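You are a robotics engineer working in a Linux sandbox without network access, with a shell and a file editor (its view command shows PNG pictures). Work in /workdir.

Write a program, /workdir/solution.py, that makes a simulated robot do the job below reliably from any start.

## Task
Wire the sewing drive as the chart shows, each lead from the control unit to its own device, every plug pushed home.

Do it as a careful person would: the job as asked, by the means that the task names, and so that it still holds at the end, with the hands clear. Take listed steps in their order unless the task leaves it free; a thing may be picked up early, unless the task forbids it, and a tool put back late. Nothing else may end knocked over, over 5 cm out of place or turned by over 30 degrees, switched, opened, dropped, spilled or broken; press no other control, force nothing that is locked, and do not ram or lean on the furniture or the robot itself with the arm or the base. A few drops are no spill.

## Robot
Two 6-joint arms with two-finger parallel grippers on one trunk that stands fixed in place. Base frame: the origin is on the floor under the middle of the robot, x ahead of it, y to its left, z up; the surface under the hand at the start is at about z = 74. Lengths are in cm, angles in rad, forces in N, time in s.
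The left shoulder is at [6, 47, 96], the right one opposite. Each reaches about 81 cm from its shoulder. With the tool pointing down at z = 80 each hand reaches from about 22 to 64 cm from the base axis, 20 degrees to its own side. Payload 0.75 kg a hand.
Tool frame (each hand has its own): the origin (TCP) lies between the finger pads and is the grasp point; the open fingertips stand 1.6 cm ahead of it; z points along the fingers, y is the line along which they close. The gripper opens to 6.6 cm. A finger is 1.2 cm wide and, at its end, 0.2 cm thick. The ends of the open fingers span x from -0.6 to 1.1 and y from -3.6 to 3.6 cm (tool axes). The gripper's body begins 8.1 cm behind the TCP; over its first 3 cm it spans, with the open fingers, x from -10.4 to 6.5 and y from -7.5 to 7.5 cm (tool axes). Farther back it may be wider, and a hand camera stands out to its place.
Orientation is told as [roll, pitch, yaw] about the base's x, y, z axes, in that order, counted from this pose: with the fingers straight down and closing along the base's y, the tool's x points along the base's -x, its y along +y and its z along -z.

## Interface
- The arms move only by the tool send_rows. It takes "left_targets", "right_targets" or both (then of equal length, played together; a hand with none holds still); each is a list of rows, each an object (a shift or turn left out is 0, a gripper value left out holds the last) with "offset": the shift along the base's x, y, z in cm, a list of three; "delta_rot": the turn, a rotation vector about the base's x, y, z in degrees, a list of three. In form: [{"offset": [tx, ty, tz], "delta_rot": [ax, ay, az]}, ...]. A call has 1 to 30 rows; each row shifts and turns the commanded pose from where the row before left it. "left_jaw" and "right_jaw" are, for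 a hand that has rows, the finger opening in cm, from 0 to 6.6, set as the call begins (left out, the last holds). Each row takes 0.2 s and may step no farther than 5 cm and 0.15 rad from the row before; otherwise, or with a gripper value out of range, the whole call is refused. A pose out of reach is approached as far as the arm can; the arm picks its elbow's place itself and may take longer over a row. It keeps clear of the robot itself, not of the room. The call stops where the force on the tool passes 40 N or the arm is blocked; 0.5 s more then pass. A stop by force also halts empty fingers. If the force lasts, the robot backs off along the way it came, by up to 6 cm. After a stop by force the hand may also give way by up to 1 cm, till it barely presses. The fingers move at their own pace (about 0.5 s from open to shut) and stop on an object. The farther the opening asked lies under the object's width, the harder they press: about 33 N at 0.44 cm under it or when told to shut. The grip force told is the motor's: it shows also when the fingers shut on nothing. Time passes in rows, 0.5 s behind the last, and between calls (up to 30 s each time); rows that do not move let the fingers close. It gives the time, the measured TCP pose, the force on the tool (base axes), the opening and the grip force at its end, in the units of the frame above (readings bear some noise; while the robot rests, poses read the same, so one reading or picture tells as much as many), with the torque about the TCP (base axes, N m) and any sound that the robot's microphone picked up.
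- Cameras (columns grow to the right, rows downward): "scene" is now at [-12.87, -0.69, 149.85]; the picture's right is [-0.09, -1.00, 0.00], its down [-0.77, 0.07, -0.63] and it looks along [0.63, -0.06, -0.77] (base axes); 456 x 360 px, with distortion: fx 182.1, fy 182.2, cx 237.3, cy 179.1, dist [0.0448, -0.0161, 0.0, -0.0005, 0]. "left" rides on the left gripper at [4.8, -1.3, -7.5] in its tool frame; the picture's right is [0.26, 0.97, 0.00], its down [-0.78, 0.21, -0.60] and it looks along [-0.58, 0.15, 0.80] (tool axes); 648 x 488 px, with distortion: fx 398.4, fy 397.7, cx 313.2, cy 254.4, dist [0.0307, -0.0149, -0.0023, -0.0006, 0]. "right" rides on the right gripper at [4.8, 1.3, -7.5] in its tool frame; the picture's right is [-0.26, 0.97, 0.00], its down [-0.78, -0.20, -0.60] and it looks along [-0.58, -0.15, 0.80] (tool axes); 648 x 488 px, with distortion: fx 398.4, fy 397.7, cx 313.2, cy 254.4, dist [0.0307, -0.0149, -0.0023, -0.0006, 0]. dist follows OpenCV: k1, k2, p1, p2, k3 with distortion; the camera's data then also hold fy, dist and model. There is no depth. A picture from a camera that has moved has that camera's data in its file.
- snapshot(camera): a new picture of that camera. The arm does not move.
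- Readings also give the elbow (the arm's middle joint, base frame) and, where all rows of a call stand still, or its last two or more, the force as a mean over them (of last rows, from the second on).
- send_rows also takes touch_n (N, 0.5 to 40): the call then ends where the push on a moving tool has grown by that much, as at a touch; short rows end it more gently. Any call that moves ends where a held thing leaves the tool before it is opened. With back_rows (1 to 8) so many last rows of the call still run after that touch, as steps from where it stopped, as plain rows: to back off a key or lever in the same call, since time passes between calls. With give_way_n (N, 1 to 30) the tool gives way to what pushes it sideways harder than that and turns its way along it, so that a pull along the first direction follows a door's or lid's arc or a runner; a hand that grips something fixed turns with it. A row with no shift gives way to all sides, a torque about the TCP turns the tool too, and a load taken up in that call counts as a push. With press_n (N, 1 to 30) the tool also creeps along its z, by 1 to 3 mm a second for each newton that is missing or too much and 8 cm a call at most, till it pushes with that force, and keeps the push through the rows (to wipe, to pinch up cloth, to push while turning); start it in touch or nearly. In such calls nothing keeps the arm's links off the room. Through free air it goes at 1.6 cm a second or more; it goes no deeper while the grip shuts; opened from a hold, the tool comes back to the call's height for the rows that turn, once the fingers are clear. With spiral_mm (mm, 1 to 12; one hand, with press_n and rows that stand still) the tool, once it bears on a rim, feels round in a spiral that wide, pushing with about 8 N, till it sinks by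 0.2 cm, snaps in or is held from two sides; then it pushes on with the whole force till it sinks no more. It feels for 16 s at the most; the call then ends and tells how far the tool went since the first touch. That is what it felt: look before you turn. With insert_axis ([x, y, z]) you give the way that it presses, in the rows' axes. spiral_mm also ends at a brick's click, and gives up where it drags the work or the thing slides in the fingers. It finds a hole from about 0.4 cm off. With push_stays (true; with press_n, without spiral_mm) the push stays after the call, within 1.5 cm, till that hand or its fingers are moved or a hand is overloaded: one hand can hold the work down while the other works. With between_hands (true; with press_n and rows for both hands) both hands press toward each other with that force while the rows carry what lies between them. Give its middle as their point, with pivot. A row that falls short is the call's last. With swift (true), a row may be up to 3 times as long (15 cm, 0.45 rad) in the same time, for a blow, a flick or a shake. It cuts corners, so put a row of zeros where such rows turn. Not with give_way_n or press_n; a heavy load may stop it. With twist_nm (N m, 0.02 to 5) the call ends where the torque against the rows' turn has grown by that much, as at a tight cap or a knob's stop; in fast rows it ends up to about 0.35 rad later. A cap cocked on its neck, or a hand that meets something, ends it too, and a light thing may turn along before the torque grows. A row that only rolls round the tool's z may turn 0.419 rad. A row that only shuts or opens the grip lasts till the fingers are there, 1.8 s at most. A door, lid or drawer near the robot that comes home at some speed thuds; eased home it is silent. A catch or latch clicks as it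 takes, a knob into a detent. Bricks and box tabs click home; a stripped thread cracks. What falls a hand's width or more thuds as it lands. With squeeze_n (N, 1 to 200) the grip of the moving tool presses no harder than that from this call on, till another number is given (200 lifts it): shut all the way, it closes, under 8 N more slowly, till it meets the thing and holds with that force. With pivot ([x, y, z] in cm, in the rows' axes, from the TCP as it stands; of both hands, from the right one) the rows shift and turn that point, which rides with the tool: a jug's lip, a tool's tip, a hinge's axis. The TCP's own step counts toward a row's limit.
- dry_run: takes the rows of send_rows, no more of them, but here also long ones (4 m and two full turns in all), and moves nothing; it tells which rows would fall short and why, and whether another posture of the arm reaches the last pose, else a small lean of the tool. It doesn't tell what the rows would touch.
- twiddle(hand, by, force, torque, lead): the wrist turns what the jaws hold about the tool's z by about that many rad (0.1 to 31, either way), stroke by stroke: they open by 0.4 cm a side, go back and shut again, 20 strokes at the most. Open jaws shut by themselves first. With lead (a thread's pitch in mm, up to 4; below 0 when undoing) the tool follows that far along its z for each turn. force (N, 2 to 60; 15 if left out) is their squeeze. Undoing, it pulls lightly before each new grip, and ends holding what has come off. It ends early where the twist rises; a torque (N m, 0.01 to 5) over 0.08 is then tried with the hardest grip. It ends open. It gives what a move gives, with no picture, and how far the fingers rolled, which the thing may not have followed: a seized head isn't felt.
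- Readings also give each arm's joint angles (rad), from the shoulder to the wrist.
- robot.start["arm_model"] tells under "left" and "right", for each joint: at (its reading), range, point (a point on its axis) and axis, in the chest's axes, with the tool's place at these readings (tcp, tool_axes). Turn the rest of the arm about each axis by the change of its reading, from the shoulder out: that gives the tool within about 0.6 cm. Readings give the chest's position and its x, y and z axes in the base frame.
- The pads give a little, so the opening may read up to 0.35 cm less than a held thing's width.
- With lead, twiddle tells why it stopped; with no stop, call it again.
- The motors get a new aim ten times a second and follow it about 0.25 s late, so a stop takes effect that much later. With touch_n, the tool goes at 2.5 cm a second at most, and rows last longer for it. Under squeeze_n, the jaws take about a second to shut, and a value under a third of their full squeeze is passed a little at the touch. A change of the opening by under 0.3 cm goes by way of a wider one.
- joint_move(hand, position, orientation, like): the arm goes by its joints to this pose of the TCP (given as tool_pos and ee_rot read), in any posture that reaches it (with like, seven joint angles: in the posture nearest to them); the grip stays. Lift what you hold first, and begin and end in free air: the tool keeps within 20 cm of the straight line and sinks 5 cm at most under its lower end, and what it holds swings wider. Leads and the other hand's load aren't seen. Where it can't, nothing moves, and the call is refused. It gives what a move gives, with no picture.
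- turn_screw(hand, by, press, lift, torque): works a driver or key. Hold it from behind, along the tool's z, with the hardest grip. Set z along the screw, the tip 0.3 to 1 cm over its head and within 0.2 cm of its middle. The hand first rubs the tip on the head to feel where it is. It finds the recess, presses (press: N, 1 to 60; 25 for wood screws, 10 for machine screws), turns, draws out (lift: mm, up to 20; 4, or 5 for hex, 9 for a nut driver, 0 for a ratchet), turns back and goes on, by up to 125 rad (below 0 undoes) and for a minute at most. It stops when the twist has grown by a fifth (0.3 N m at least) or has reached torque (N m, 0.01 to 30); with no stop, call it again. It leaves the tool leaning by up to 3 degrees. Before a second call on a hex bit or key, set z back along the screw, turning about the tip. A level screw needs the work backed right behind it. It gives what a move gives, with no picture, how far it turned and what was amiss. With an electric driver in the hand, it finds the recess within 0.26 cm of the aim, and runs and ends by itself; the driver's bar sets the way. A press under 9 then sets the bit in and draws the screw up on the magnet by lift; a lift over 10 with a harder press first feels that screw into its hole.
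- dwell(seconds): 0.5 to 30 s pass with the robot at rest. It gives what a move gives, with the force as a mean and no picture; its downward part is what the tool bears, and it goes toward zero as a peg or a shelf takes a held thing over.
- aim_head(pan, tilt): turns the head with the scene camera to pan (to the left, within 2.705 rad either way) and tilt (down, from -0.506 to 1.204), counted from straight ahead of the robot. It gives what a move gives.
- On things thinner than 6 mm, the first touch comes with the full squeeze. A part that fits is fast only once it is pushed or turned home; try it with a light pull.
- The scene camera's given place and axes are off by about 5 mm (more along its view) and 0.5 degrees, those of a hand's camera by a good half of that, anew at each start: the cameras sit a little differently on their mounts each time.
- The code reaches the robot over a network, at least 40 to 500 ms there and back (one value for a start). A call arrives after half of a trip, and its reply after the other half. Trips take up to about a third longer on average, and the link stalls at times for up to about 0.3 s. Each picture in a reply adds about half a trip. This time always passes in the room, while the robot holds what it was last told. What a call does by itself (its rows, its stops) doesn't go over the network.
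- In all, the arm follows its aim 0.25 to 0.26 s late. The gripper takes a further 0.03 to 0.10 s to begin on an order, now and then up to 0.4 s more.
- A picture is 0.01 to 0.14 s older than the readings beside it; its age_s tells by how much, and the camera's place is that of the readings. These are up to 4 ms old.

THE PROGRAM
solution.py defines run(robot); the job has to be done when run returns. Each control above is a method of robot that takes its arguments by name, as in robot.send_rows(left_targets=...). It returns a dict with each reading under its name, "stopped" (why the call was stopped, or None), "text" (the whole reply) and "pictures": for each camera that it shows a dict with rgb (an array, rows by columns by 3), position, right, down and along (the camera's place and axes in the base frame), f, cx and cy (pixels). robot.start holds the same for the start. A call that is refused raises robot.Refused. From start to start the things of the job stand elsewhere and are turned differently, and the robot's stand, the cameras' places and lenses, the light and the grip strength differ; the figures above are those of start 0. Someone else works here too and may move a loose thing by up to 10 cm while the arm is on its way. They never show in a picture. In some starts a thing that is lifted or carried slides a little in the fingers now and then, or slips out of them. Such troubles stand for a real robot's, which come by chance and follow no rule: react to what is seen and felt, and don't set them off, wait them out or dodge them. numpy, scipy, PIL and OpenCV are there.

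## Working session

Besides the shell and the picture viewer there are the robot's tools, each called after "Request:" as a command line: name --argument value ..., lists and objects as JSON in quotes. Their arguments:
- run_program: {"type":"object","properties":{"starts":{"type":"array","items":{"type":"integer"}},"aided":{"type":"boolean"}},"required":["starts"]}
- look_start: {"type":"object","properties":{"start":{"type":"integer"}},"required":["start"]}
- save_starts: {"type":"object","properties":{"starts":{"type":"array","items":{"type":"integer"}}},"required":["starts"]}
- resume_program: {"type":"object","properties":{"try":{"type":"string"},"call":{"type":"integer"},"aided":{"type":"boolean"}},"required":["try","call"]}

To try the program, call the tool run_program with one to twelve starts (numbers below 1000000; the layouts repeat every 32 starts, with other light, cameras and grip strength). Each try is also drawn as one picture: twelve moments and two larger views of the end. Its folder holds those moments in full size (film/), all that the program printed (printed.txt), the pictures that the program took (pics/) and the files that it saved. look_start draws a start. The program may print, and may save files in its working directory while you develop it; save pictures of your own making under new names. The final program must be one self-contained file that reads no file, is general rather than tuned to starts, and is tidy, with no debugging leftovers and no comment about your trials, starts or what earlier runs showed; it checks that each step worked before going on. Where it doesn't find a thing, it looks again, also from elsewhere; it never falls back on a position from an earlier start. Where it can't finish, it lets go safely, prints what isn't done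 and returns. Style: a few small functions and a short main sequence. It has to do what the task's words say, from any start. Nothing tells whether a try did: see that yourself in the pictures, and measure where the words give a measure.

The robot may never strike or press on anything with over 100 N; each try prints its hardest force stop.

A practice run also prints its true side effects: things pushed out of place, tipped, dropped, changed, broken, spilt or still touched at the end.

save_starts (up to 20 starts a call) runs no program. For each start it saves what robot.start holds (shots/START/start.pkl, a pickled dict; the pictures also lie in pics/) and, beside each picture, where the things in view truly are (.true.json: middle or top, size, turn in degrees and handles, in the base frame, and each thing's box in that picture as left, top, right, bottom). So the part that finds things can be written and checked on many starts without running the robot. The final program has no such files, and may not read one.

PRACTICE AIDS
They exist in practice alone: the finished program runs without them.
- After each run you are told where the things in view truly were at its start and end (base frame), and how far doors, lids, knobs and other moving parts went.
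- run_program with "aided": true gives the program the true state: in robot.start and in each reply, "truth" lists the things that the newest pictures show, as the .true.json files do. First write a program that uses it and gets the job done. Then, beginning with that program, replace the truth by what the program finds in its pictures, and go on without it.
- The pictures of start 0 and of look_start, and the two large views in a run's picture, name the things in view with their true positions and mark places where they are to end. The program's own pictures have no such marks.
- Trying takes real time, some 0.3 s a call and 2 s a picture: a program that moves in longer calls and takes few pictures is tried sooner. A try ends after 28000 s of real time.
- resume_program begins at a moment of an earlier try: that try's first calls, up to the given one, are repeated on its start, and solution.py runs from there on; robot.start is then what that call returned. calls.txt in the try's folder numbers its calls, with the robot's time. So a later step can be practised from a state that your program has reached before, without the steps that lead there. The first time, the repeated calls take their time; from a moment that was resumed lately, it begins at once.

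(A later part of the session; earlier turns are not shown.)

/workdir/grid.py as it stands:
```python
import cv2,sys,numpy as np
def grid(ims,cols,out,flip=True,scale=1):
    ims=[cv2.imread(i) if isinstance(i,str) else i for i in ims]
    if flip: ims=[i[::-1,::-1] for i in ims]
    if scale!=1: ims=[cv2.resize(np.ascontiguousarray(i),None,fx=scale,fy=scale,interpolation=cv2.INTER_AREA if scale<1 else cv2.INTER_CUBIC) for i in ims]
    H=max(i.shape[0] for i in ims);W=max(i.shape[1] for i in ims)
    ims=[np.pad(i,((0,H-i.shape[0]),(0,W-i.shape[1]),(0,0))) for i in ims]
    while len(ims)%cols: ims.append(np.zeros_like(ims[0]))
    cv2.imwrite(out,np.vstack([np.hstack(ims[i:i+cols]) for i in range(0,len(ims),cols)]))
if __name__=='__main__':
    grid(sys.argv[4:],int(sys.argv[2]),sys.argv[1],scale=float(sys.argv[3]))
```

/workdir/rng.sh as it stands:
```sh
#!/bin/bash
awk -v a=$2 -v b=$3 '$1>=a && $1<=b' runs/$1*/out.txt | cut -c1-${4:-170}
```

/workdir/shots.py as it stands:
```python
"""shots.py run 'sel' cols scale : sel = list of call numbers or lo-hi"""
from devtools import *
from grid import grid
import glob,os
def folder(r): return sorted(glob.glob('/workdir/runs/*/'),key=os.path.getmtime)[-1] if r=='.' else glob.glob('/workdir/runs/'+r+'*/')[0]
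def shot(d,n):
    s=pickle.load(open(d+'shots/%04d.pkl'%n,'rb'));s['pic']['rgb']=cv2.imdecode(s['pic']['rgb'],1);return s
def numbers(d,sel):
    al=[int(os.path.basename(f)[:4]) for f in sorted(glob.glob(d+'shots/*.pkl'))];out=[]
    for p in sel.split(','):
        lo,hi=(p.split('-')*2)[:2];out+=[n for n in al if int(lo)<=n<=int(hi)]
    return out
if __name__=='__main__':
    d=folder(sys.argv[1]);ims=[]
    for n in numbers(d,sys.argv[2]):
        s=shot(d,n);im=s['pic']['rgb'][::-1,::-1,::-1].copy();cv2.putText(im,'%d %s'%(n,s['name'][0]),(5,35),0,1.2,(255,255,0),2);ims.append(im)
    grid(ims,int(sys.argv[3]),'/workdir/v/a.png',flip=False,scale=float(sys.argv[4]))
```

```bash
cd /workdir && cat > pushes.py <<'EOF'
import re,sys,glob,numpy as np
np.set_printoptions(precision=2,suppress=True,linewidth=200)
rows=[]
for f in sorted(sum([glob.glob(f'/workdir/runs/{a}*/out.txt') for a in sys.argv[2:]],[])):
    job=None;cur=None
    for l in open(f):
        v=[np.array(x.split(),float) for x in re.findall(r'\[([-0-9. e+]+)\]',l)]
        if ' JOB ' in l: w=l.split();job=(w[2],w[3],w[-1],w[w.index('pitch')+1])
        elif 'at rim' in l: cur=dict(run=f.split('/')[-2],n=l.split()[0],job=job,room=l.split('room')[1].split()[0],base=v[1],p=[]);rows.append(cur)
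        elif '  push' in l: cur['p'].append((float(l.split()[2]),v[0],v[1],'stopped' in l,l.strip().endswith('True')))
for r in sorted(rows,key=lambda r:(r['job'][1],r['job'][2],r['job'][0])):
    if not re.match(sys.argv[1],r['job'][1]) or not r['p']: continue
    p=r['p'];k=max(range(len(p)),key=lambda i:np.linalg.norm(p[i][2]))
    print(r['run'],'%4s'%r['n'],'%5s %6s %6s p%2s'%r['job'],'room',r['room'],'base',r['base'].round(),'max',p[k][2].round(),'n',len(p),'f',p[-1][0],'end',p[-1][1],'STOP'*p[-1][3],'snap'*p[-1][4])
EOF
python3 pushes.py 'yellow|green' 015
```

```text
015_start0  490 right  green -30.50 p20 room 0.59 base [-6. -4.  4.] max [-23.  -7.   8.] n 9 f 7.0 end [-0.08  0.01 -0.12 -0.57 -0.12 -0.91]  snap
015_start1  212 right  green -30.50 p20 room 0.46 base [-8. -6.  3.] max [-24. -10.   8.] n 9 f 10.0 end [-0.09  0.06 -0.07 -0.06  0.1   0.04]  snap
015_start4  589 right  green -30.50 p20 room 0.56 base [-9. -8.  2.] max [-25. -13.   6.] n 10 f 10.0 end [-0.05  0.01 -0.02 -0.13 -0.61 -0.41]  snap
015_start5 1139 right  green -30.50 p20 room 0.50 base [-10.  -6.   3.] max [-26. -10.  10.] n 10 f 7.0 end [ 0.05  0.06 -0.07 -0.8   0.43 -0.73]  snap
015_start6  342 right  green -30.50 p40 room 0.47 base [-6. -5.  3.] max [-22.  -5.   6.] n 12 f 10.0 end [ 0.24 -0.05 -0.04 -0.26  0.16  0.8 ]  snap
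015_start7  368 right  green -30.50 p20 room 0.61 base [-6. -4.  3.] max [-24. -11.   7.] n 11 f 10.0 end [ 0.05 -0.01 -0.12  0.45 -0.76  0.05]  snap
015_start8  541 right  green -30.50 p 0 room 0.61 base [-10.  -5.   2.] max [-28. -11.   6.] n 9 f 7.0 end [ 0.1   0.   -0.16 -0.81  0.44  0.28]  snap
015_start0  307  left  green  -4.20 p35 room 0.24 base [-8. 14.  5.] max [-14.  12.   4.] n 4 f 7.0 end [-2.9  -0.34 -0.01 -0.14 -0.14 -0.35]  
015_start0  322  left  green  -4.20 p35 room 0.24 base [-8. 12.  6.] max [-12.  12.   4.] n 4 f 7.0 end [-2.92 -0.34  0.09  0.21 -0.39 -1.04]  
015_start0  337  left  green  -4.20 p35 room 0.24 base [-8. 13.  5.] max [-10.  16.   6.] n 4 f 7.0 end [-2.89 -0.27 -0.09  0.33  0.15 -0.48]  
015_start0  352  left  green  -4.20 p35 room 0.23 base [-7. 13.  5.] max [-25.  18.   4.] n 13 f 19.0 end [-0.91 -0.1   0.18 -0.12  0.1   0.37]  
015_start1  155  left  green  -4.20 p28 room 0.43 base [-7. 15.  4.] max [-21.  23.   6.] n 15 f 13.0 end [ 0.08  0.01 -0.05  2.47 -0.97 -0.55]  snap
015_start4  470  left  green  -4.20 p28 room 0.45 base [-10.  11.   4.] max [-27.  22.   9.] n 9 f 10.0 end [-1.16 -0.27 -0.29  0.65  1.35  1.09] STOP 
015_start4  490  left  green  -4.20 p28 room 0.43 base [-10.  12.   2.] max [-30.  22.   6.] n 10 f 13.0 end [-1.07 -0.21 -0.18  0.55  0.81  0.85] STOP 
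015_start4  511  left  green  -4.20 p28 room 0.42 base [-10.  11.   4.] max [-28.  20.   6.] n 10 f 10.0 end [-0.95 -0.14 -0.29  1.36 -0.32  0.17] STOP 
015_start4  532  left  green  -4.20 p28 room 0.40 base [-12.  12.   2.] max [-31.  23.   5.] n 12 f 10.0 end [ 0.09 -0.12  0.04  2.12 -1.43 -0.57]  snap
015_start5  664  left  green  -4.20 p40 room 0.27 base [-3.  2.  3.] max [-26.  24.   8.] n 11 f 16.0 end [-0.27 -0.11 -0.12  1.6  -0.09  0.03] STOP 
015_start6  269  left  green  -4.20 p40 room 0.26 base [-9. 14.  4.] max [-25.  23.   4.] n 11 f 16.0 end [ 0.04  0.04 -0.02  1.28 -0.89 -0.05]  snap
015_start8  412  left  green  -4.20 p35 room 0.35 base [-11.  14.   4.] max [-27.  26.   8.] n 10 f 13.0 end [-0.98 -0.11 -0.14 -0.2   0.52  1.82] STOP 
015_start8  433  left  green  -4.20 p35 room 0.35 base [-10.  15.   3.] max [-17.  20.   8.] n 4 f 7.0 end [-2.84 -0.26 -0.12 -0.27  0.31  0.37]  
015_start8  448  left  green  -4.20 p35 room 0.34 base [-11.  15.   4.] max [-29.  25.   7.] n 10 f 13.0 end [-0.98 -0.11 -0.32  0.76  0.13  1.34] STOP 
015_start8  469  left  green  -4.20 p35 room 0.34 base [-11.  16.   5.] max [-24.  22.   5.] n 12 f 10.0 end [ 0.    0.04  0.18  0.42 -1.45 -0.16]  snap
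015_start0  411 right  green  -4.20 p10 room 0.58 base [-11. -10.   2.] max [-28. -20.   8.] n 10 f 13.0 end [-0.94  0.14 -0.19 -1.31 -0.33 -0.78] STOP 
015_start0  432 right  green  -4.20 p10 room 0.58 base [-10.  -9.   3.] max [-29. -18.   4.] n 11 f 13.0 end [ 0.1   0.04 -0.07 -0.81 -0.9  -0.14]  snap
015_start5  705 right  green  -4.20 p35 room 0.47 base [-10. -12.   3.] max [-26. -20.   4.] n 14 f 13.0 end [-0.26  0.05 -0.14 -1.4  -0.59  0.05] STOP 
015_start5  730 right  green  -4.20 p35 room 0.46 base [ -9. -12.   3.] max [-30. -23.   7.] n 15 f 19.0 end [-0.17  0.04 -0.06 -0.45 -1.11 -0.03] STOP 
015_start5  790 right  green  -4.20 p40 room 0.47 base [ -8. -11.   5.] max [-30. -21.   8.] n 14 f 16.0 end [-0.06  0.05 -0.12 -1.8  -1.2  -0.79] STOP 
015_start5  833 right  green  -4.20 p20 room 0.43 base [-11. -10.   2.] max [-30. -21.   8.] n 8 f 10.0 end [-0.87  0.19 -0.2  -0.52  0.9  -0.59] STOP 
015_start5  852 right  green  -4.20 p20 room 0.47 base [-11. -11.   2.] max [-30. -23.   8.] n 10 f 10.0 end [-1.08  0.22 -0.26 -1.38  0.06 -0.93] STOP 
015_start5  873 right  green  -4.20 p20 room 0.50 base [-12. -11.   3.] max [-33. -21.   6.] n 15 f 19.0 end [-0.51  0.15 -0.36 -0.2  -0.39 -0.3 ]  
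015_start5  931 right  green  -4.20 p28 room 0.46 base [-11. -13.   2.] max [-25. -11.  -2.] n 15 f 19.0 end [-0.42 -0.11  0.13 -2.31 -2.74  2.3 ]  
015_start5  991 right  green  -4.20 p28 room 0.46 base [-10. -13.   4.] max [-28. -19.   2.] n 13 f 13.0 end [-0.01  0.07 -0.06 -0.48 -0.66 -0.93] STOP 
015_start5 1033 right  green  -4.20 p40 room 0.46 base [ -8. -11.   4.] max [-27. -20.   8.] n 15 f 16.0 end [-0.01  0.08 -0.03 -1.38 -0.38 -0.98] STOP 
015_start5 1059 right  green  -4.20 p40 room 0.47 base [ -8. -10.   5.] max [-31. -23.  10.] n 13 f 16.0 end [-0.19  0.05 -0.11 -1.49 -1.11 -0.31] STOP 
015_start5 1083 right  green  -4.20 p40 room 0.47 base [-6. -8.  5.] max [-31. -21.   6.] n 13 f 16.0 end [ 0.2  -0.04 -0.2  -1.4   0.23  0.85]  snap
015_start7  405 right  green  -4.20 p20 room 0.47 base [ -9. -13.   2.] max [-25. -20.   3.] n 11 f 13.0 end [ 0.14  0.06 -0.16 -0.19 -1.03  0.16]  snap
015_start0  543  left yellow  37.00 p 0 room 0.61 base [-9.  3.  3.] max [-35.   9.  11.] n 10 f 13.0 end [-1.15 -0.1  -0.19  0.33  1.03  0.33] STOP 
015_start0  564  left yellow  37.00 p 0 room 0.62 base [-7.  1.  3.] max [-31.   9.   8.] n 9 f 10.0 end [ 0.03 -0.09 -0.05 -0.62 -0.34 -0.09]  snap
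015_start1  451  left yellow  37.00 p20 room 0.58 base [-8.  4.  4.] max [-23.   6.   9.] n 9 f 7.0 end [-0.06 -0.01 -0.15  0.61  0.46 -0.03]  snap
015_start4  374  left yellow  37.00 p 0 room 0.69 base [-12.   0.   2.] max [-34.   0.  11.] n 11 f 13.0 end [-0.14  0.01 -0.06  0.59 -0.06 -0.64] STOP 
015_start4  396  left yellow  37.00 p 0 room 0.68 base [-11.   0.   1.] max [-32.  -0.   7.] n 10 f 10.0 end [-0.22 -0.03 -0.01  0.26  1.4   0.03] STOP 
015_start4  417  left yellow  37.00 p 0 room 0.67 base [-11.  -0.   1.] max [-25.   0.   6.] n 10 f 4.0 end [-0.1  -0.02 -0.3  -0.03  0.49  0.13]  snap
015_start5  549  left yellow  37.00 p 0 room 0.63 base [-10.   2.   3.] max [-30.   6.   7.] n 11 f 10.0 end [-0.09 -0.08 -0.05  0.42  0.88 -1.36] STOP snap
015_start6  208  left yellow  37.00 p28 room 0.42 base [-6.  4.  4.] max [-23.   6.   8.] n 9 f 7.0 end [ 0.01  0.01  0.12 -0.07 -0.8   0.54]  snap
015_start7  231  left yellow  37.00 p20 room 0.47 base [-8.  4.  3.] max [-24.   5.   8.] n 10 f 7.0 end [ 0.14  0.   -0.16  0.25  0.21  0.01]  snap
015_start8  262  left yellow  37.00 p 0 room 0.60 base [-11.   1.   2.] max [-36.   3.   6.] n 8 f 13.0 end [-2.28 -0.14 -0.22  0.01 -0.34  0.66] STOP 
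015_start8  281  left yellow  37.00 p 0 room 0.53 base [-11.   0.   3.] max [-27.   1.   5.] n 7 f 13.0 end [-2.55 -0.2  -0.24 -0.03  0.31  0.45] STOP 
015_start8  299  left yellow  37.00 p 0 room 0.52 base [-11.   0.   4.] max [-39.   4.   4.] n 12 f 16.0 end [ 0.32  0.06 -0.3  -0.07 -2.88 -0.12] STOP 
015_start8  370  left yellow  37.00 p10 room 0.59 base [-11.   4.   4.] max [-32.   6.  10.] n 10 f 10.0 end [-0.05 -0.05 -0.04  1.14  1.    0.83]  snap
015_start4  319  left yellow   8.40 p10 room 0.47 base [-10.   8.   3.] max [-22.  12.   6.] n 11 f 10.0 end [-0.03 -0.09  0.01  0.63 -0.16  0.18]  snap
015_start5  467  left yellow   8.40 p20 room 0.45 base [-10.  10.   3.] max [-29.  21.   7.] n 9 f 13.0 end [-1.04 -0.26 -0.31  0.9   0.73  0.93] STOP 
015_start5  487  left yellow   8.40 p20 room 0.49 base [-10.  10.   3.] max [-29.  19.   8.] n 12 f 13.0 end [ 0.16 -0.13 -0.2   0.73 -0.93 -0.49]  snap
015_start8  126  left yellow   8.40 p20 room 0.53 base [-10.  10.   2.] max [-23.  15.   6.] n 10 f 10.0 end [-0.09  0.02 -0.06  0.15 -0.85 -0.52]  snap
015_start0   57 right yellow   8.40 p28 room 0.43 base [ -8. -14.   4.] max [-24. -20.   4.] n 12 f 13.0 end [ 0.1   0.03 -0.08 -0.94 -1.29  0.41]  snap
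015_start1  368 right yellow   8.40 p35 room 0.20 base [ -7. -14.   5.] max [-17. -20.   7.] n 18 f 19.0 end [-0.16 -0.02  0.02 -1.71 -3.38  1.08]  
015_start3  279 right yellow   8.40 p20 room 0.26 base [-13. -13.   4.] max [-25. -24.   8.] n 9 f 10.0 end [-1.    0.31 -0.29  0.55  1.14  1.02] STOP 
015_start3  299 right yellow   8.40 p20 room 0.27 base [-13. -14.   3.] max [-28. -26.   5.] n 10 f 13.0 end [-1.02  0.3  -0.2  -0.41  1.2   1.08] STOP 
015_start3  320 right yellow   8.40 p20 room 0.25 base [-12. -15.   4.] max [-28. -23.   7.] n 8 f 13.0 end [-1.49  0.47 -0.58 -0.13  1.32 -0.02] STOP 
015_start3  339 right yellow   8.40 p20 room 0.28 base [-12. -15.   6.] max [-23. -22.   7.] n 7 f 10.0 end [-1.47  0.42 -0.19  0.31  0.6  -0.12] STOP 
015_start3  357 right yellow   8.40 p20 room 0.24 base [-13. -15.   5.] max [-22. -21.   6.] n 7 f 10.0 end [-1.56  0.36 -0.46 -0.74  1.07 -0.3 ] STOP 
015_start3  375 right yellow   8.40 p20 room 0.22 base [-14. -15.   4.] max [-26. -24.   6.] n 8 f 10.0 end [-1.55  0.68 -0.51 -0.97  0.47  0.68] STOP 
015_start3  413 right yellow   8.40 p20 room 0.26 base [-13. -13.   4.] max [-29. -24.   9.] n 8 f 13.0 end [-1.55  0.6  -0.52  0.52  1.21 -0.16] STOP 
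015_start3  432 right yellow   8.40 p20 room 0.25 base [-14. -15.   3.] max [-24. -23.   6.] n 7 f 7.0 end [-1.08  0.34 -0.21 -0.48  0.73  0.38] STOP 
015_start3  450 right yellow   8.40 p20 room 0.19 base [-12. -13.   4.] max [-27. -26.   8.] n 7 f 7.0 end [-1.08  0.35 -0.39 -0.35  0.08  0.05] STOP 
015_start3  468 right yellow   8.40 p20 room 0.13 base [-14. -16.   3.] max [-25. -23.   6.] n 9 f 10.0 end [-1.09  0.34 -0.05 -0.56 -0.09  0.19] STOP 
015_start3  504 right yellow   8.40 p35 room 0.27 base [ -8. -14.   5.] max [-24. -22.   6.] n 14 f 16.0 end [ 0.23 -0.    0.1  -1.56 -0.61 -0.01]  snap
015_start5  335 right yellow   8.40 p40 room 0.28 base [-10. -16.   5.] max [-24. -26.   8.] n 8 f 13.0 end [-0.98  0.2  -0.06 -0.44  0.75 -0.72] STOP 
015_start5  354 right yellow   8.40 p40 room 0.28 base [ -9. -15.   5.] max [-27. -25.   8.] n 11 f 16.0 end [-1.04  0.24 -0.14 -0.33  0.39 -1.09] STOP 
015_start5  376 right yellow   8.40 p40 room 0.29 base [-10. -17.   4.] max [-30. -23.   4.] n 13 f 16.0 end [-0.26  0.1  -0.22 -2.02 -1.09 -1.  ] STOP 
015_start6   72 right yellow   8.40 p40 room 0.27 base [ -8. -14.   6.] max [-21. -22.   8.] n 12 f 16.0 end [ 0.    0.    0.03 -0.31 -0.85  0.7 ]  snap
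015_start7  151 right yellow   8.40 p35 room 0.24 base [ -7. -15.   6.] max [-28. -25.   7.] n 12 f 19.0 end [-1.13  0.24 -0.13 -2.9  -0.54 -1.08]  
015_start7  174 right yellow   8.40 p35 room 0.23 base [ -6. -16.   5.] max [-24. -20.   4.] n 15 f 19.0 end [ 0.18 -0.03  0.03 -2.82 -3.18 -0.92]  snap
```

```bash
cd /workdir && python3 pushes.py 'red|blue|white' 015
```

```text
015_start1  254 right   blue -20.00 p 0 room 0.52 base [-9. -8.  2.] max [-24. -14.   7.] n 7 f 7.0 end [-0.04  0.1  -0.03  0.14 -0.24 -0.32]  snap
015_start3  113 right   blue -20.00 p10 room 0.33 base [-10.  -6.   3.] max [-28. -13.   5.] n 7 f 10.0 end [-0.06  0.05 -0.01  0.16  0.19 -0.1 ]  snap
015_start4  706 right   blue -20.00 p10 room 0.48 base [-4. -2.  3.] max [-28. -16.   4.] n 6 f 10.0 end [-0.01  0.07 -0.11 -0.01 -0.46 -0.17]  snap
015_start5  186 right   blue -20.00 p10 room 0.56 base [-17. -10.   4.] max [-27. -13.   8.] n 5 f 7.0 end [-0.17 -0.08 -0.13 -0.69  0.57  0.95] STOP 
015_start5  202 right   blue -20.00 p10 room 0.55 base [-14.  -6.   2.] max [-27. -11.   8.] n 6 f 10.0 end [-0.19 -0.02 -0.11 -0.87  0.52  0.52] STOP 
015_start5  219 right   blue -20.00 p10 room 0.54 base [-13.  -6.   2.] max [-34. -13.   7.] n 6 f 10.0 end [-0.33  0.1  -0.21 -1.01  1.95  0.09] STOP 
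015_start5  236 right   blue -20.00 p10 room 0.53 base [-13.  -7.   2.] max [-33. -14.   9.] n 6 f 10.0 end [-0.25  0.13  0.08 -0.68  0.62 -0.18] STOP 
015_start5  253 right   blue -20.00 p10 room 0.53 base [-14.  -7.   2.] max [-34. -14.   8.] n 6 f 10.0 end [-0.3  -0.06 -0.05 -2.23  1.54  0.5 ] STOP 
015_start5  270 right   blue -20.00 p10 room 0.53 base [-13.  -7.   3.] max [-28. -10.   9.] n 6 f 10.0 end [-0.28  0.22 -0.08 -0.67  0.95 -0.33] STOP 
015_start5  304 right   blue -20.00 p10 room 0.48 base [-11.  -6.   2.] max [-26. -10.   5.] n 6 f 7.0 end [ 0.06 -0.01 -0.06 -0.09 -0.03  0.11]  snap
015_start7  121 right   blue -20.00 p10 room 0.48 base [-9. -7.  3.] max [-24. -14.   4.] n 6 f 7.0 end [-0.    0.09  0.01 -0.94  0.6   0.29]  snap
015_start8  179 right   blue -20.00 p10 room 0.55 base [-11.  -8.   3.] max [-25. -12.   5.] n 6 f 7.0 end [ 0.03  0.04 -0.03 -0.26  0.   -0.08]  snap
015_start8  830 right   blue -20.00 p10 room 0.56 base [-7. -5.  3.] max [-24. -12.   6.] n 6 f 10.0 end [-0.04  0.14 -0.08 -0.34 -0.39 -0.39]  snap
015_start1   59  left   blue   0.00 p28 room 0.44 base [-4.  5.  4.] max [-20.  18.   4.] n 8 f 13.0 end [-0.01 -0.02 -0.07  0.69 -0.53 -0.34]  snap
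015_start3   59  left   blue   0.00 p40 room 0.19 base [-8. 12.  3.] max [-23.  21.   3.] n 10 f 13.0 end [-0.04 -0.02  0.19  1.43 -1.32 -0.28]  snap
015_start4   75  left   blue   0.00 p28 room 0.46 base [-10.  12.   2.] max [-18.  13.   4.] n 3 f 7.0 end [-1.29 -0.32 -0.13  0.18  0.23 -0.36]  
015_start4   89  left   blue   0.00 p28 room 0.46 base [-10.  11.   2.] max [-24.  18.   5.] n 7 f 10.0 end [-0.08 -0.05 -0.08  0.73 -0.32 -0.24]  snap
015_start5  109  left   blue   0.00 p40 room 0.14 base [-11.  16.   4.] max [-24.  25.   7.] n 7 f 10.0 end [-0.04 -0.1   0.01  0.13 -0.23  0.14]  snap
015_start6  140  left   blue   0.00 p40 room 0.11 base [-8. 12.  4.] max [-22.  20.   4.] n 9 f 10.0 end [-0.02 -0.13  0.01 -0.28 -0.21  0.82]  snap
015_start7   59  left   blue   0.00 p40 room 0.45 base [-7. 12.  4.] max [-22.  18.   5.] n 8 f 13.0 end [-0.08 -0.03 -0.12  0.74 -0.53  0.29]  snap
015_start8   59  left   blue   0.00 p35 room 0.34 base [-10.  15.   4.] max [-18.  19.   6.] n 4 f 7.0 end [-1.25 -0.25 -0.09  0.03  0.49 -0.23]  
015_start8   74  left   blue   0.00 p35 room 0.34 base [-7.  9.  3.] max [-25.  22.   6.] n 8 f 10.0 end [-0.11  0.05 -0.01  0.68 -0.62 -0.18]  snap
015_start0  211 right   blue   0.00 p20 room 0.49 base [ -9. -12.   3.] max [-24. -18.   4.] n 7 f 10.0 end [-0.04  0.05 -0.03 -0.52 -0.34  0.5 ]  snap
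015_start0  276  left    red  22.50 p20 room 0.47 base [-6.  2.  3.] max [-25.  11.   4.] n 6 f 10.0 end [-0.12 -0.1  -0.05  0.21 -0.3  -0.28]  snap
015_start1   93  left    red  22.50 p 0 room 0.67 base [-8.  4.  3.] max [-23.  11.   8.] n 5 f 7.0 end [ 0.04 -0.03 -0.    0.13 -0.18  0.03]  snap
015_start3  618  left    red  22.50 p10 room 0.58 base [-10.   7.   4.] max [-21.   9.   1.] n 5 f 10.0 end [-0.08 -0.04 -0.06  0.12 -0.32 -0.57]  snap
015_start5  143  left    red  22.50 p40 room 0.26 base [-7.  4.  5.] max [-20.  11.  11.] n 5 f 7.0 end [ 0.01 -0.11 -0.09 -0.25  0.39  0.51]  snap
015_start8  576  left    red  22.50 p 0 room 0.59 base [-13.   6.   2.] max [-36.  14.   7.] n 7 f 13.0 end [-0.3   0.   -0.04  0.47  0.33  0.3 ] STOP 
015_start8  594  left    red  22.50 p 0 room 0.58 base [-14.   5.   2.] max [-32.  13.   8.] n 7 f 13.0 end [-0.25 -0.04 -0.01  0.63  1.03  0.36] STOP 
015_start8  612  left    red  22.50 p 0 room 0.59 base [-13.   7.   3.] max [-34.  10.   7.] n 6 f 10.0 end [-0.15 -0.02 -0.14  0.56  0.25 -0.21]  snap
015_start1  124  left    red   4.20 p28 room 0.51 base [-8. 12.  2.] max [-17.  14.   4.] n 6 f 13.0 end [-0.15  0.05  0.03  0.84 -0.31 -0.7 ]  snap
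015_start4  157  left    red   4.20 p20 room 0.49 base [-9.  9.  2.] max [-25.  17.   5.] n 5 f 7.0 end [-0.08 -0.03 -0.    0.41  0.11 -0.18]  snap
015_start7  459  left    red   4.20 p20 room 0.48 base [-8.  7.  3.] max [-26.  19.   8.] n 6 f 7.0 end [-0.12 -0.02  0.01  0.35 -0.28  0.25]  snap
015_start8  722  left    red   4.20 p35 room 0.47 base [-10.  11.   6.] max [-16.  15.   6.] n 4 f 7.0 end [-0.81 -0.09 -0.1   0.31  0.08 -0.09]  
015_start8  737  left    red   4.20 p35 room 0.44 base [-8. 11.  5.] max [-20.  13.   6.] n 10 f 19.0 end [ 0.62  0.03  0.85  0.31 -2.5   0.58]  
015_start8  783  left    red   4.20 p35 room 0.44 base [-11.  12.   4.] max [-25.  19.   6.] n 5 f 7.0 end [-0.11  0.04  0.03  0.63 -0.02  0.21]  snap
015_start0   95 right    red   4.20 p28 room 0.41 base [ -8. -13.   4.] max [-22. -21.   5.] n 8 f 10.0 end [ 0.04  0.02 -0.09 -0.75 -1.08  0.56]  snap
015_start3  146 right    red   4.20 p40 room 0.11 base [-11. -19.   4.] max [-24. -22.   2.] n 8 f 13.0 end [-0.01 -0.01  0.07 -1.68 -1.33  0.71]  snap
015_start5   60 right    red   4.20 p40 room 0.11 base [-12. -19.   4.] max [-20. -24.   6.] n 4 f 7.0 end [-0.81  0.13  0.02 -0.06  0.05 -0.35]  
015_start5   75 right    red   4.20 p40 room 0.13 base [-11. -20.   4.] max [-27. -26.   4.] n 7 f 13.0 end [-0.03 -0.02 -0.06 -0.89 -1.06  0.74]  snap
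015_start0  162 right  white -39.50 p10 room 0.60 base [-8.  3.  3.] max [-22.   2.  11.] n 4 f 4.0 end [-0.14 -0.02  0.05  0.06 -0.1   0.57]  snap
015_start1  322 right  white -39.50 p28 room 0.62 base [-7. -4.  4.] max [-18.  -6.  12.] n 4 f 4.0 end [-0.14  0.09  0.02  0.28 -0.2  -0.13]  snap
015_start3  649 right  white -39.50 p10 room 0.63 base [-10.   2.   3.] max [-22.   1.   8.] n 5 f 4.0 end [-0.04  0.12 -0.1  -0.09  0.36  0.31]  snap
015_start4  642 right  white -39.50 p28 room 0.45 base [-8. -6.  4.] max [-19.  -6.   8.] n 5 f 7.0 end [ 0.1   0.09  0.    0.02  0.4  -1.08]  snap
015_start5  634 right  white -39.50 p28 room 0.51 base [-9. -4.  5.] max [-19.  -3.  11.] n 5 f 4.0 end [-0.    0.03  0.04  0.4  -0.15 -0.76]  snap
015_start6  412 right  white -39.50 p28 room 0.54 base [-8.  0.  5.] max [-19.  -1.   9.] n 6 f 7.0 end [ 0.13 -0.02  0.01 -0.04  0.1   0.31]  snap
015_start7  334 right  white -39.50 p28 room 0.56 base [-6. -4.  3.] max [-18.  -6.  12.] n 4 f 4.0 end [ 0.14  0.03 -0.05  0.13 -0.02 -0.86]  snap
015_start8  672 right  white -39.50 p28 room 0.63 base [-7. -4.  4.] max [-18.  -7.   9.] n 6 f 7.0 end [ 0.13  0.04 -0.01 -0.14 -0.05 -0.67]  snap
015_start7  283  left  white  -8.40 p35 room 0.36 base [-8. 12.  6.] max [-20.  16.   2.] n 8 f 16.0 end [ 0.01 -0.   -0.08  0.71 -0.44 -0.09]  snap
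015_start0  132 right  white  -8.40 p 0 room 0.55 base [-11.  -9.   3.] max [-24. -14.   4.] n 5 f 7.0 end [-0.02  0.03 -0.03 -0.36 -0.48 -0.03]  snap
015_start1  287 right  white  -8.40 p10 room 0.47 base [-10. -10.   3.] max [-22. -15.   5.] n 5 f 7.0 end [-0.    0.1   0.03  0.01 -0.42 -0.17]  snap
015_start3  558 right  white  -8.40 p20 room 0.46 base [-11. -12.   2.] max [-20. -15.   7.] n 4 f 7.0 end [-0.04 -0.03  0.06 -0.34 -0.17  0.36]  snap
015_start4  672 right  white  -8.40 p40 room 0.37 base [ -9. -12.   4.] max [-23. -21.   6.] n 9 f 16.0 end [ 0.15 -0.1  -0.   -1.42 -0.9   1.66]  snap
015_start5  585 right  white  -8.40 p20 room 0.47 base [-12. -11.   3.] max [-33. -21.   6.] n 7 f 10.0 end [-0.21  0.09 -0.05 -0.82  0.95 -1.37] STOP 
015_start5  603 right  white  -8.40 p20 room 0.46 base [-12. -11.   2.] max [-32. -22.   7.] n 6 f 10.0 end [-0.1   0.07  0.07 -1.65  0.62 -0.78] STOP snap
015_start6  109 right  white  -8.40 p28 room 0.49 base [ -9. -10.   4.] max [-21. -16.   8.] n 5 f 7.0 end [ 0.09  0.09 -0.02 -0.12  0.56 -0.48]  snap
015_start8  643 right  white  -8.40 p20 room 0.43 base [-12. -11.   3.] max [-22. -18.   6.] n 5 f 7.0 end [ 0.03  0.23 -0.15 -0.5   0.32 -0.22]  snap
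```

```bash
cd /workdir && python3 - <<'EOF'
import cv2,glob,numpy as np
from grid import grid
ims=[]
for s in (0,1,4,5,6,7,8):
    f=sorted(glob.glob(f'runs/015_start{s}/film/*'))[-1];im=cv2.imread(f)[120:400,80:480];im=cv2.resize(im,None,fx=1.3,fy=1.3);cv2.putText(im,str(s),(5,35),0,1.2,(255,255,0),2);ims.append(im)
grid(ims,3,'v/a.png',flip=False,scale=1)
EOF
```

```text
(no output)
```

View /workdir/v/a.png

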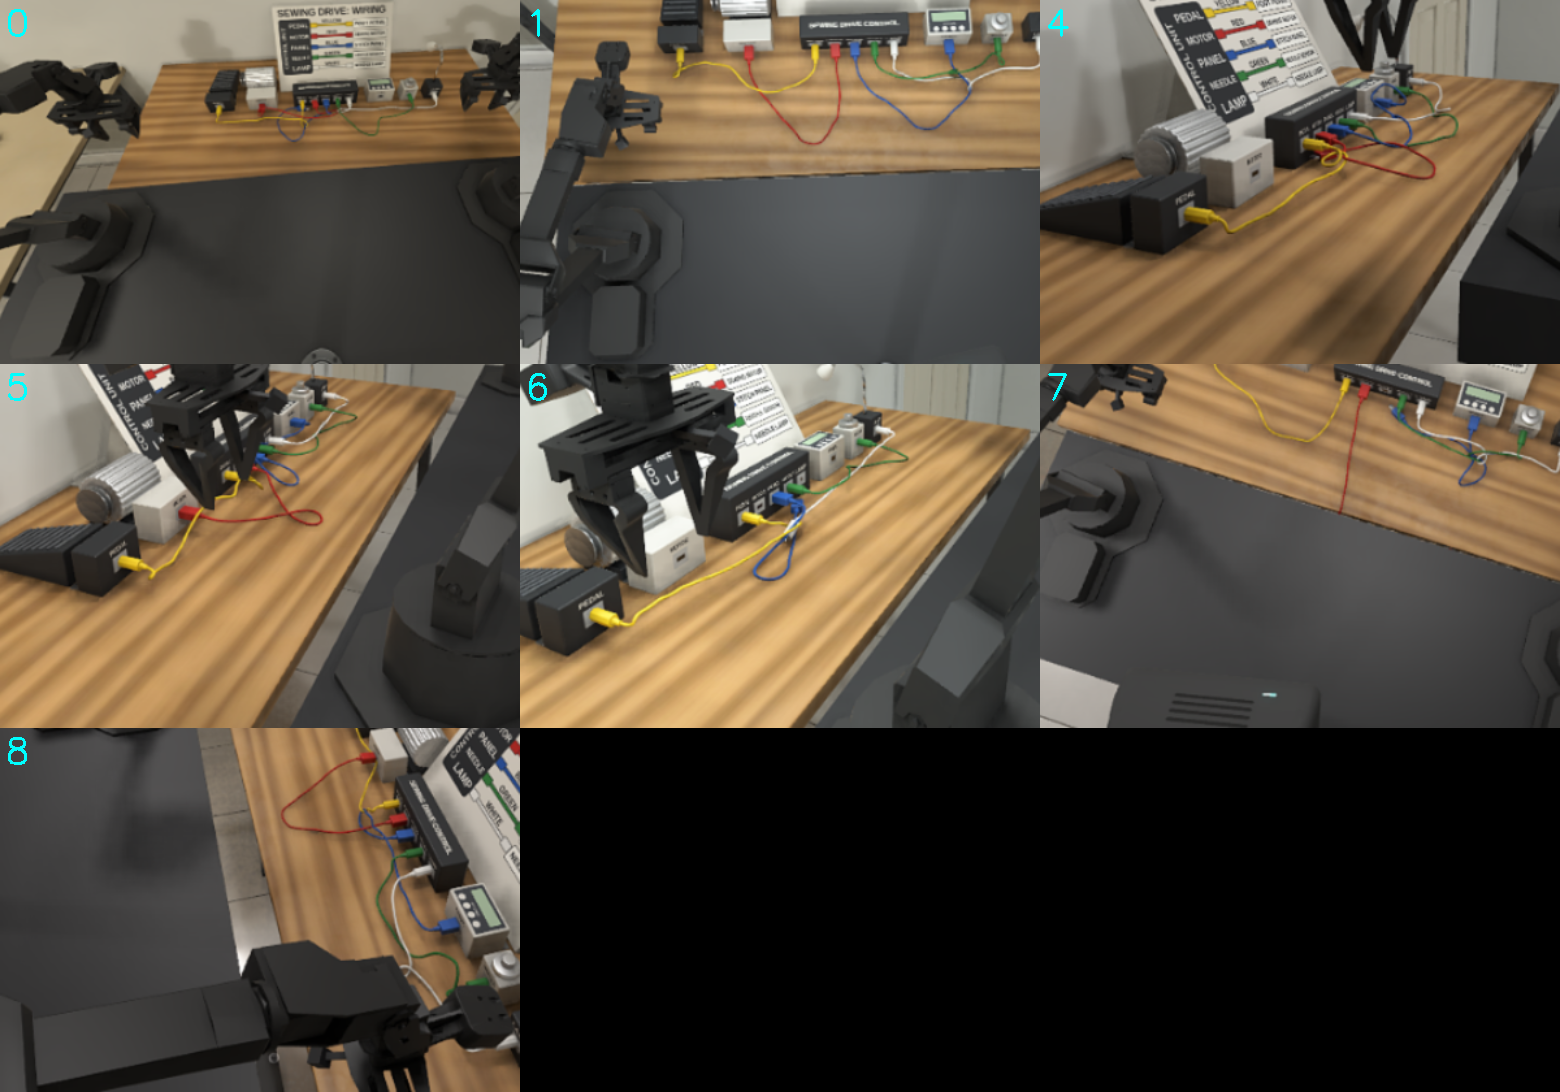

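```bash
cd /workdir && ./rng.sh 015_start1 348 409 130; grep -n -i "reach" runs/015_start4/calls.txt | head -3 | cut -c1-600; head -c 1500 runs/015_start4/calls.txt; ls runs/015_start4
```

```text
348    look right False (-15.2 -23.0 18.2 yaw -179) jump [ 0.03  0.01  0.03  0.    0.07 -0.02] rt 926
348 CHECKPOINT cpu 95
348    plugs [('y', '(-16.6 -29.1 0.8 yaw 109)', 0.81), ('y', '(-0.9 -42.9 0.8 yaw -90)', 0.61)]
348 JOB right yellow cost 12.5 grasp 5.3 -0.10 pitch 35  lean -0.0 crossed  from (-16.6 -29.1 0.8 yaw 109) to 8.40
350    look right False (-16.6 -30.2 4.6 yaw -70) jump [-0.06 -0.04 -0.07 -0.    0.07 -0.2 ] rt 932
350 hover fit 0.58 [-0.1   0.49 -0.03 -3.09 -1.11  6.92] vs truth [ 0.29 -0.2  -0.06] pitch 13.2 yaw -1.0
354 down [ 0.01  0.08 -0.01  0.01  0.04  0.06]
355 width 1.34
359    look right True (-10.7 7.9 6.1 yaw 161) jump [-0.04 -0.04 -0.03 -0.19  0.08 -0.11] rt 970
359 hold fit True 0.85 [-0.17 -0.07  0.21  0.55 10.1   0.57] vs truth [ 0.09 -0.09  0.29] pitch 16.3 yaw 4.5 1.34
362    look right True (-7.6 8.2 3.8 yaw 152) jump [-0.04  0.   -0.   -0.09 -0.01  0.02] rt 981
362 hold fit True 0.88 [-0.02 -0.    0.   -0.04 -0.16  0.31] vs truth [-0.01 -0.02  0.  ] pitch -0.4 yaw -0.4 1.34
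368 at rim [ 0.   -0.05  0.04 -0.14  0.12  0.1 ] room 0.20 [ -6.6 -13.5   5.4]
369   push 1.00 [-2.62 -0.04 -0.03  0.23 -0.03  0.17] [ -6.7 -14.8   6.4] None False
370   push 1.00 [-2.08  0.01 -0.02 -0.1  -0.29  0.11] [ -8.3 -15.5   6.3] None False
371   push 1.00 [-1.81  0.09 -0.02  0.22 -0.09  0.  ] [-10.5 -17.9   6.9] None False
372   push 1.00 [-1.78  0.15 -0.08  0.21 -0.09  0.23] [-13.4 -20.    8.6] None False
373   push 4.00 [-1.72  0.2  -0.1   0.07 -0.16  0.26] [-13.7 -19.    9.1] None False
374   push 7.00 [-1.41  0.15 -0.09 -0.16 -0.37  0.47] [-12.  -12.7   4.6] None False
375   push 7.00 [-1.21  0.15 -0.09 -0.27 -0.46  0.77] [-14.  -17.8   4.7] None False
376   push 7.00 [-1.16  0.17 -0.1  -0.3  -0.32  0.75] [-16.9 -20.3   7.4] None False
377   push 10.00 [-1.13  0.17 -0.09 -0.21 -0.37  0.59] [-11.4  -6.    4.1] None False
378   push 13.00 [-1.06  0.17 -0.1  -0.12 -0.67  0.6 ] [-15.6  -9.5   4.1] None False
379   push 16.00 [-0.96  0.14 -0.06 -0.71 -1.26  0.93] [-19.7 -15.4   4.7] None False
380   push 16.00 [-0.94  0.14 -0.06 -0.71 -1.26  0.93] [-18.9 -14.9   4. ] None False
381   push 19.00 [-0.66  0.02  0.03 -1.34 -1.85  1.11] [-21.7 -14.3   3.7] None False
382   push 19.00 [-0.5   0.   -0.01 -1.42 -2.38  1.14] [-20.5 -14.3   4.1] None False
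383   push 19.00 [-0.39  0.01  0.06 -1.17 -2.56  1.1 ] [-16.1  -3.4   0.8] None False
384   push 19.00 [-0.29 -0.02  0.04 -1.42 -3.01  1.16] [-18.8 -10.2   2.2] None False
385   push 19.00 [-0.21 -0.03  0.02 -1.68 -3.33  1.2 ] [-21.2 -14.4   3.6] None False
386   push 19.00 [-0.16 -0.02  0.02 -1.71 -3.38  1.08] [-22.  -14.5   2.5] None False
388 TROUBLE the right arm fell short: stopped in row 3 (right hand): the force on the tool passed its limit at 40 N (the readings 
392    look right True (-4.8 6.8 6.7 yaw 153) jump [-0.03 -0.05  0.03 -0.17  0.01 -0.04] rt 1043
392 home fit yellow 8.40 0.92 [ -0.19  -0.02  -0.01 -12.12  -0.51   0.48]
395    look left True (-4.8 10.7 12.3 yaw -179) jump [ 0.03 -0.01  0.05 -0.03 -0.03 -0.14] rt 1051
395 home fit yellow 8.40 0.88 [-0.25 -0.03 -0.02  5.8  -0.26  1.04]
397    look left True (-3.0 6.9 13.6 yaw -151) jump [ 0.01  0.02  0.01 -0.02 -0.06 -0.09] rt 1055
397 home fit yellow 8.40 0.91 [-0.26 -0.01 -0.11 -6.53  0.43  0.75]
397 CHECKPOINT cpu 101
397    plugs [('y', '(-0.9 -42.9 0.8 yaw -90)', 0.61)]
397 JOB left yellow cost 11.4 grasp 7.1 -0.10 pitch 20  lean -0.0   from (-1.8 8.4 3.1 yaw 0) to 8.40
399    look left False (-2.1 8.2 7.3 yaw -179) jump [-0.    0.04 -0.05 -0.    0.14  0.  ] rt 1062
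399 hover fit 0.93 [ 0.05 -0.02  0.14 -3.53 -0.97 -0.26] vs truth [ 0.08 -0.02  0.02] pitch -0.5 yaw -0.5
403 down [ 0.03  0.03  0.09 -0.09 -0.31  0.1 ]
404 width 1.41
405 TROUBLE the left arm fell short: stopped in row 4 (left hand): the force on the tool passed its limit at 40 N (the readings ar
409    look left False (-3.5 8.6 8.5 yaw 179) jump [-0.03 -0.    0.06  0.07  0.03 -0.08] rt 1077
409 home fit yellow 8.40 0.90 [-0.27  0.03  0.01 -8.27 -0.44 -0.97]
409 HOME yellow 8.40
409 CHECKPOINT cpu 103
1 3.6 s send_rows
2 5.5 s send_rows
3 5.7 s snapshot
4 10.6 s send_rows
5 10.8 s snapshot
6 12.8 s send_rows
7 13.0 s snapshot
8 17.0 s send_rows
9 17.2 s snapshot
10 20.2 s send_rows
11 20.4 s snapshot
12 24.0 s send_rows
13 24.1 s snapshot
14 26.9 s send_rows
15 29.2 s send_rows
16 29.4 s snapshot
17 34.5 s send_rows
18 34.6 s snapshot
19 37.2 s send_rows
20 37.4 s snapshot
21 41.4 s send_rows
22 41.6 s snapshot
23 44.5 s send_rows
24 44.6 s snapshot
25 48.0 s send_rows
26 48.1 s snapshot
27 51.5 s send_rows
28 51.7 s snapshot
29 53.9 s send_rows
30 54.1 s snapshot
31 56.9 s send_rows
32 57.0 s snapshot
33 60.3 s send_rows
34 62.8 s send_rows
35 63.0 s snapshot
36 64.9 s send_rows
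37 65.1 s snapshot
38 67.7 s send_rows
39 67.9 s snapshot
40 70.2 s send_rows
41 72.3 s send_rows
42 72.5 s snapshot
43 75.1 s send_rows
44 75.2 s snapshot
45 78.1 s send_rows
46 78.3 s snapshot
47 80.6 s send_rows
48 80.8 s snapshot
49 85.0 s send_rows
50 86.9 s send_rows
51 87.0 s snapshot
52 89.4 s send_rows
53 89.6 s snapshot
54 91.5 s send_rows
55 91.6 s snapshot
56 97.3 s send_rows
57 97.4 s snapshot
58 99.2 s send_rows
59 100.1 s send_rows
60 100.9 s send_rows
61 101.8 s send_rows
62 103.3 s send_rows
63 105.7 s send_rows
64 112.5 s send_rows
65 114.2 s send_rows
66 114.3 s snapshot
67 115.8 s send_rows
68 117.1 s send_rows
69 117.2 s snapshot
70 118.5 s send_rows
71 119.4 s send_rows
72 120.3 s send_rows
73 121.1 s send_rows
74 122.0 s send_rows
75 122.8 s send_rows
76 123.7 s send_rows
77calls.txt
ck_100.pkl
ck_138.pkl
ck_166.pkl
ck_187.pkl
ck_203.pkl
ck_220.pkl
ck_233.pkl
ck_246.pkl
ck_254.pkl
ck_260.pkl
ck_266.pkl
ck_274.pkl
ck_280.pkl
ck_300.pkl
ck_334.pkl
ck_354.pkl
ck_431.pkl
ck_450.pkl
ck_548.pkl
ck_55.pkl
ck_570.pkl
ck_603.pkl
ck_623.pkl
ck_651.pkl
ck_685.pkl
ck_716.pkl
film
film.png
out.txt
pics
printed.txt
shots
solution.py
```

```bash
cd /workdir && python3 shots.py 015_start7 425-480 4 0.55
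```

```text
(no output)
```

View /workdir/v/a.png

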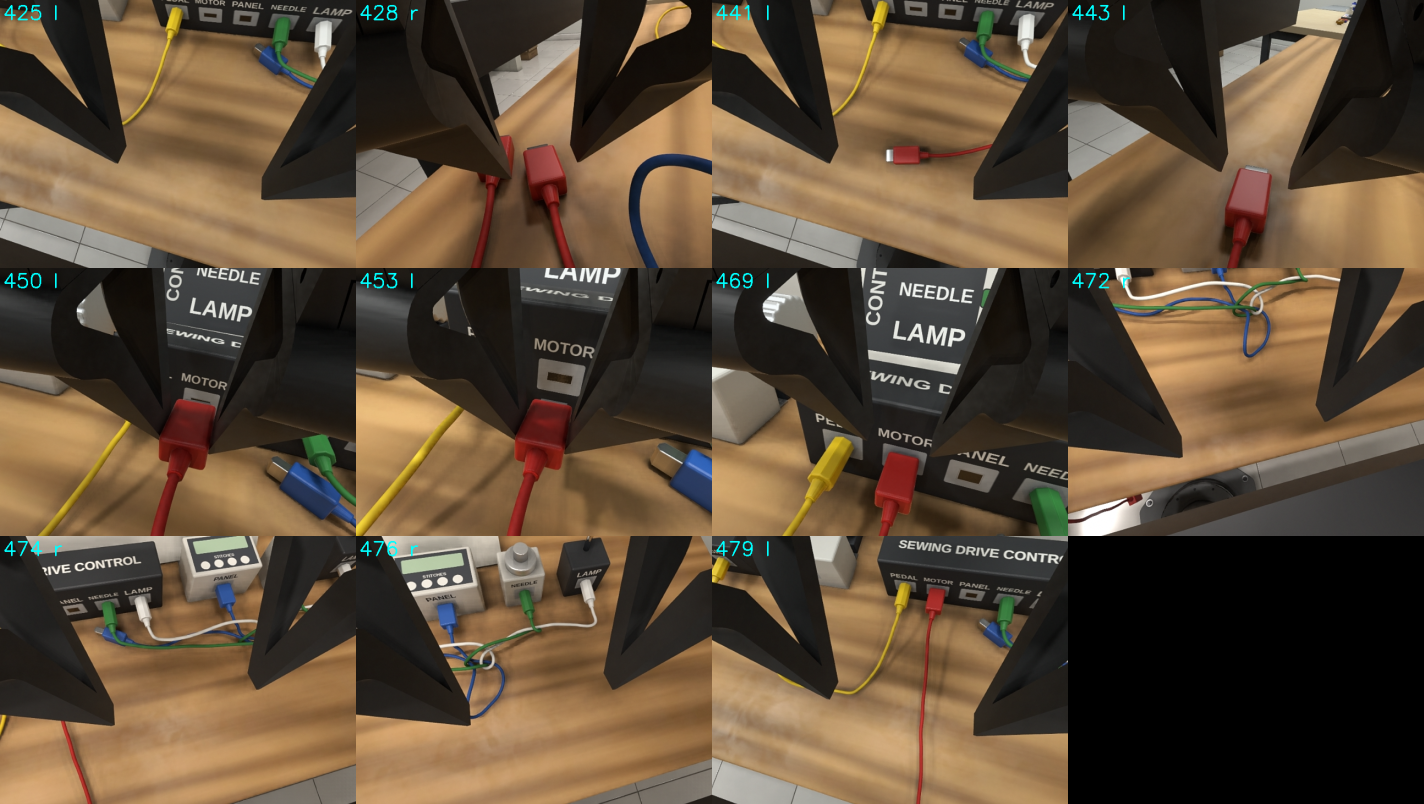

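```bash
cd /workdir && ./rng.sh 015_start5 168 203 150;  ./rng.sh 015_start5 285 314 150; python3 shots.py 015_start5 168-200,283-300 4 0.55
```

```text
168    look right True (-11.5 -9.7 16.9 yaw 179) jump [ 0.1   0.03 -0.02 -0.04  0.14 -0.01] rt 399
168 CHECKPOINT cpu 42
168    plugs [('y', '(-8.2 -36.6 0.8 yaw -90)', 0.88), ('y', '(-12.0 -36.6 0.8 yaw -90)', 0.79), ('b', '(-8.4 -6.3 0.7 yaw 109)', 0.72), ('g', '(-13.9
168 JOB right blue cost 0.3 grasp 0.3 -0.10 pitch 10  lean -0.0   from (-8.4 -6.3 0.7 yaw 109) to -20.00
170    look right True (-8.1 -6.9 4.6 yaw -70) jump [ 0.01 -0.03 -0.01 -0.16  0.06  0.01] rt 406
170 hover fit 0.47 [-0.    0.06  0.01  0.11  3.33  3.55] vs truth [-0.16  0.07 -0.23] pitch -13.2 yaw 2.5
174 down [-0.06 -0.03 -0.06 -0.08  0.08  0.05]
175 width 1.88
177    look right True (-7.5 -20.0 7.6 yaw 179) jump [-0.02  0.02 -0.02  0.03  0.05  0.04] rt 426
177 hold fit True 0.60 [-0.14 -0.01  0.36 -0.35 -7.56  0.5 ] vs truth [0.04 0.03 0.13] pitch -20.6 yaw 0.7 1.88
180    look right True (-5.2 -20.0 3.8 yaw 179) jump [ 0.03  0.01 -0.   -0.05  0.14 -0.02] rt 436
180 hold fit True 0.59 [ 0.01  0.   -0.    0.07  0.27  0.02] vs truth [0.07 0.   0.11] pitch -2.3 yaw 0.2 1.88
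186 at rim [ 0.24 -0.35  0.03 -0.14 -0.11 -0.44] room 0.56 [-17.  -10.3   4.2]
187   push 1.00 [-0.74 -0.06  0.01  0.06 -0.21 -0.01] [-21.5 -12.    5.1] None False
188   push 1.00 [-0.39 -0.04 -0.12 -0.08  0.02  0.12] [-23.6 -11.8   3.4] None False
189   push 1.00 [-0.28  0.03 -0.1  -0.27  0.42  0.24] [-26.3 -13.5   6.5] None False
190   push 4.00 [-0.17 -0.01 -0.09 -0.4   0.44  0.68] [-26.8 -12.7   7.8] None False
191   push 7.00 [-0.17 -0.08 -0.13 -0.69  0.57  0.95] [4.4 2.4 4.3] stopped in row 1 (right hand): the force on the tool passed its limit at 40 N (the
196    look right True (-5.2 -20.1 3.9 yaw 179) jump [ 0.03  0.01 -0.01  0.09  0.03  0.02] rt 472
196 hold fit True 0.58 [-0.02 -0.    0.01  0.09 -1.25 -0.73] vs truth [-0.02  0.05  0.09] pitch -4.8 yaw 1.0 1.87
202 at rim [ 0.05  0.01 -0.03  0.02 -0.1   0.23] room 0.55 [-14.2  -6.4   2.3]
203   push 1.00 [-0.77 -0.13  0.03  0.11 -0.38  0.1 ] [-14.1  -7.1   3.5] None False
285    look right True (-12.8 -5.0 18.1 yaw 179) jump [-0.   -0.03  0.04  0.09  0.05 -0.01] rt 639
285 CHECKPOINT cpu 51
285    plugs [('y', '(-8.2 -36.6 0.8 yaw -90)', 0.88), ('y', '(-12.0 -36.6 0.8 yaw -90)', 0.79), ('b', '(-11.5 -9.7 0.7 yaw -40)', 0.82), ('g', '(-13.
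285 JOB right blue cost 6.3 grasp 6.3 -0.10 pitch 10  lean 0.0 crossed  from (-11.5 -9.7 0.7 yaw -40) to -20.00
287    look right True (-11.7 -9.7 5.0 yaw 140) jump [ 0.01 -0.   -0.07  0.03  0.01  0.1 ] rt 643
287 hover fit 0.84 [-0.12  0.1   0.02  1.07  1.1   1.17] vs truth [ 0.33 -0.04  0.02] pitch -0.5 yaw -0.2
291 down [ 0.12  0.31  0.32  0.73 -0.43  0.02]
292 width 1.88
295    look right True (-7.7 -19.9 7.5 yaw 179) jump [-0.01 -0.01 -0.04  0.    0.05 -0.01] rt 657
295 hold fit True 0.74 [ 0.06 -0.04 -0.02 -0.29  2.2  -0.21] vs truth [ 0.27 -0.01 -0.06] pitch 0.4 yaw -0.5 1.88
298    look right True (-5.6 -20.1 4.5 yaw -179) jump [-0.01  0.01  0.02  0.03  0.1   0.01] rt 664
298 hold fit True 0.73 [-0.01  0.    0.04  0.12  1.81 -0.3 ] vs truth [0.23 0.06 0.03] pitch 1.9 yaw 0.4 1.88
304 at rim [-0.01  0.05 -0.03  0.09  0.04 -0.3 ] room 0.48 [-10.9  -6.2   1.9]
305   push 1.00 [-1.   -0.01 -0.07  0.01 -0.15  0.3 ] [-12.1  -6.9   1.6] None False
306   push 1.00 [-0.73 -0.02 -0.04 -0.17  0.12 -0.  ] [-14.3  -8.    3.4] None False
307   push 1.00 [-0.54  0.02 -0.07 -0.18  0.12 -0.01] [-17.9  -9.7   6.4] None False
308   push 4.00 [-0.43  0.01 -0.06 -0.19  0.23 -0.08] [-20.8  -9.7   6.7] None False
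309   push 7.00 [-0.13 -0.02 -0.04 -0.2   0.02  0.2 ] [-21.6  -8.7   4.3] None False
310   push 7.00 [ 0.06 -0.01 -0.06 -0.09 -0.03  0.11] [-25.9 -10.5   4.6] None True
314    look right True (-2.6 -20.0 9.2 yaw -179) jump [-0.01  0.    0.02  0.03  0.07  0.05] rt 688
314 home fit blue -20.00 0.71 [-0.01  0.03 -0.01  0.3   0.15  0.36]
314 HOME blue -20.00
314 CHECKPOINT cpu 54
```

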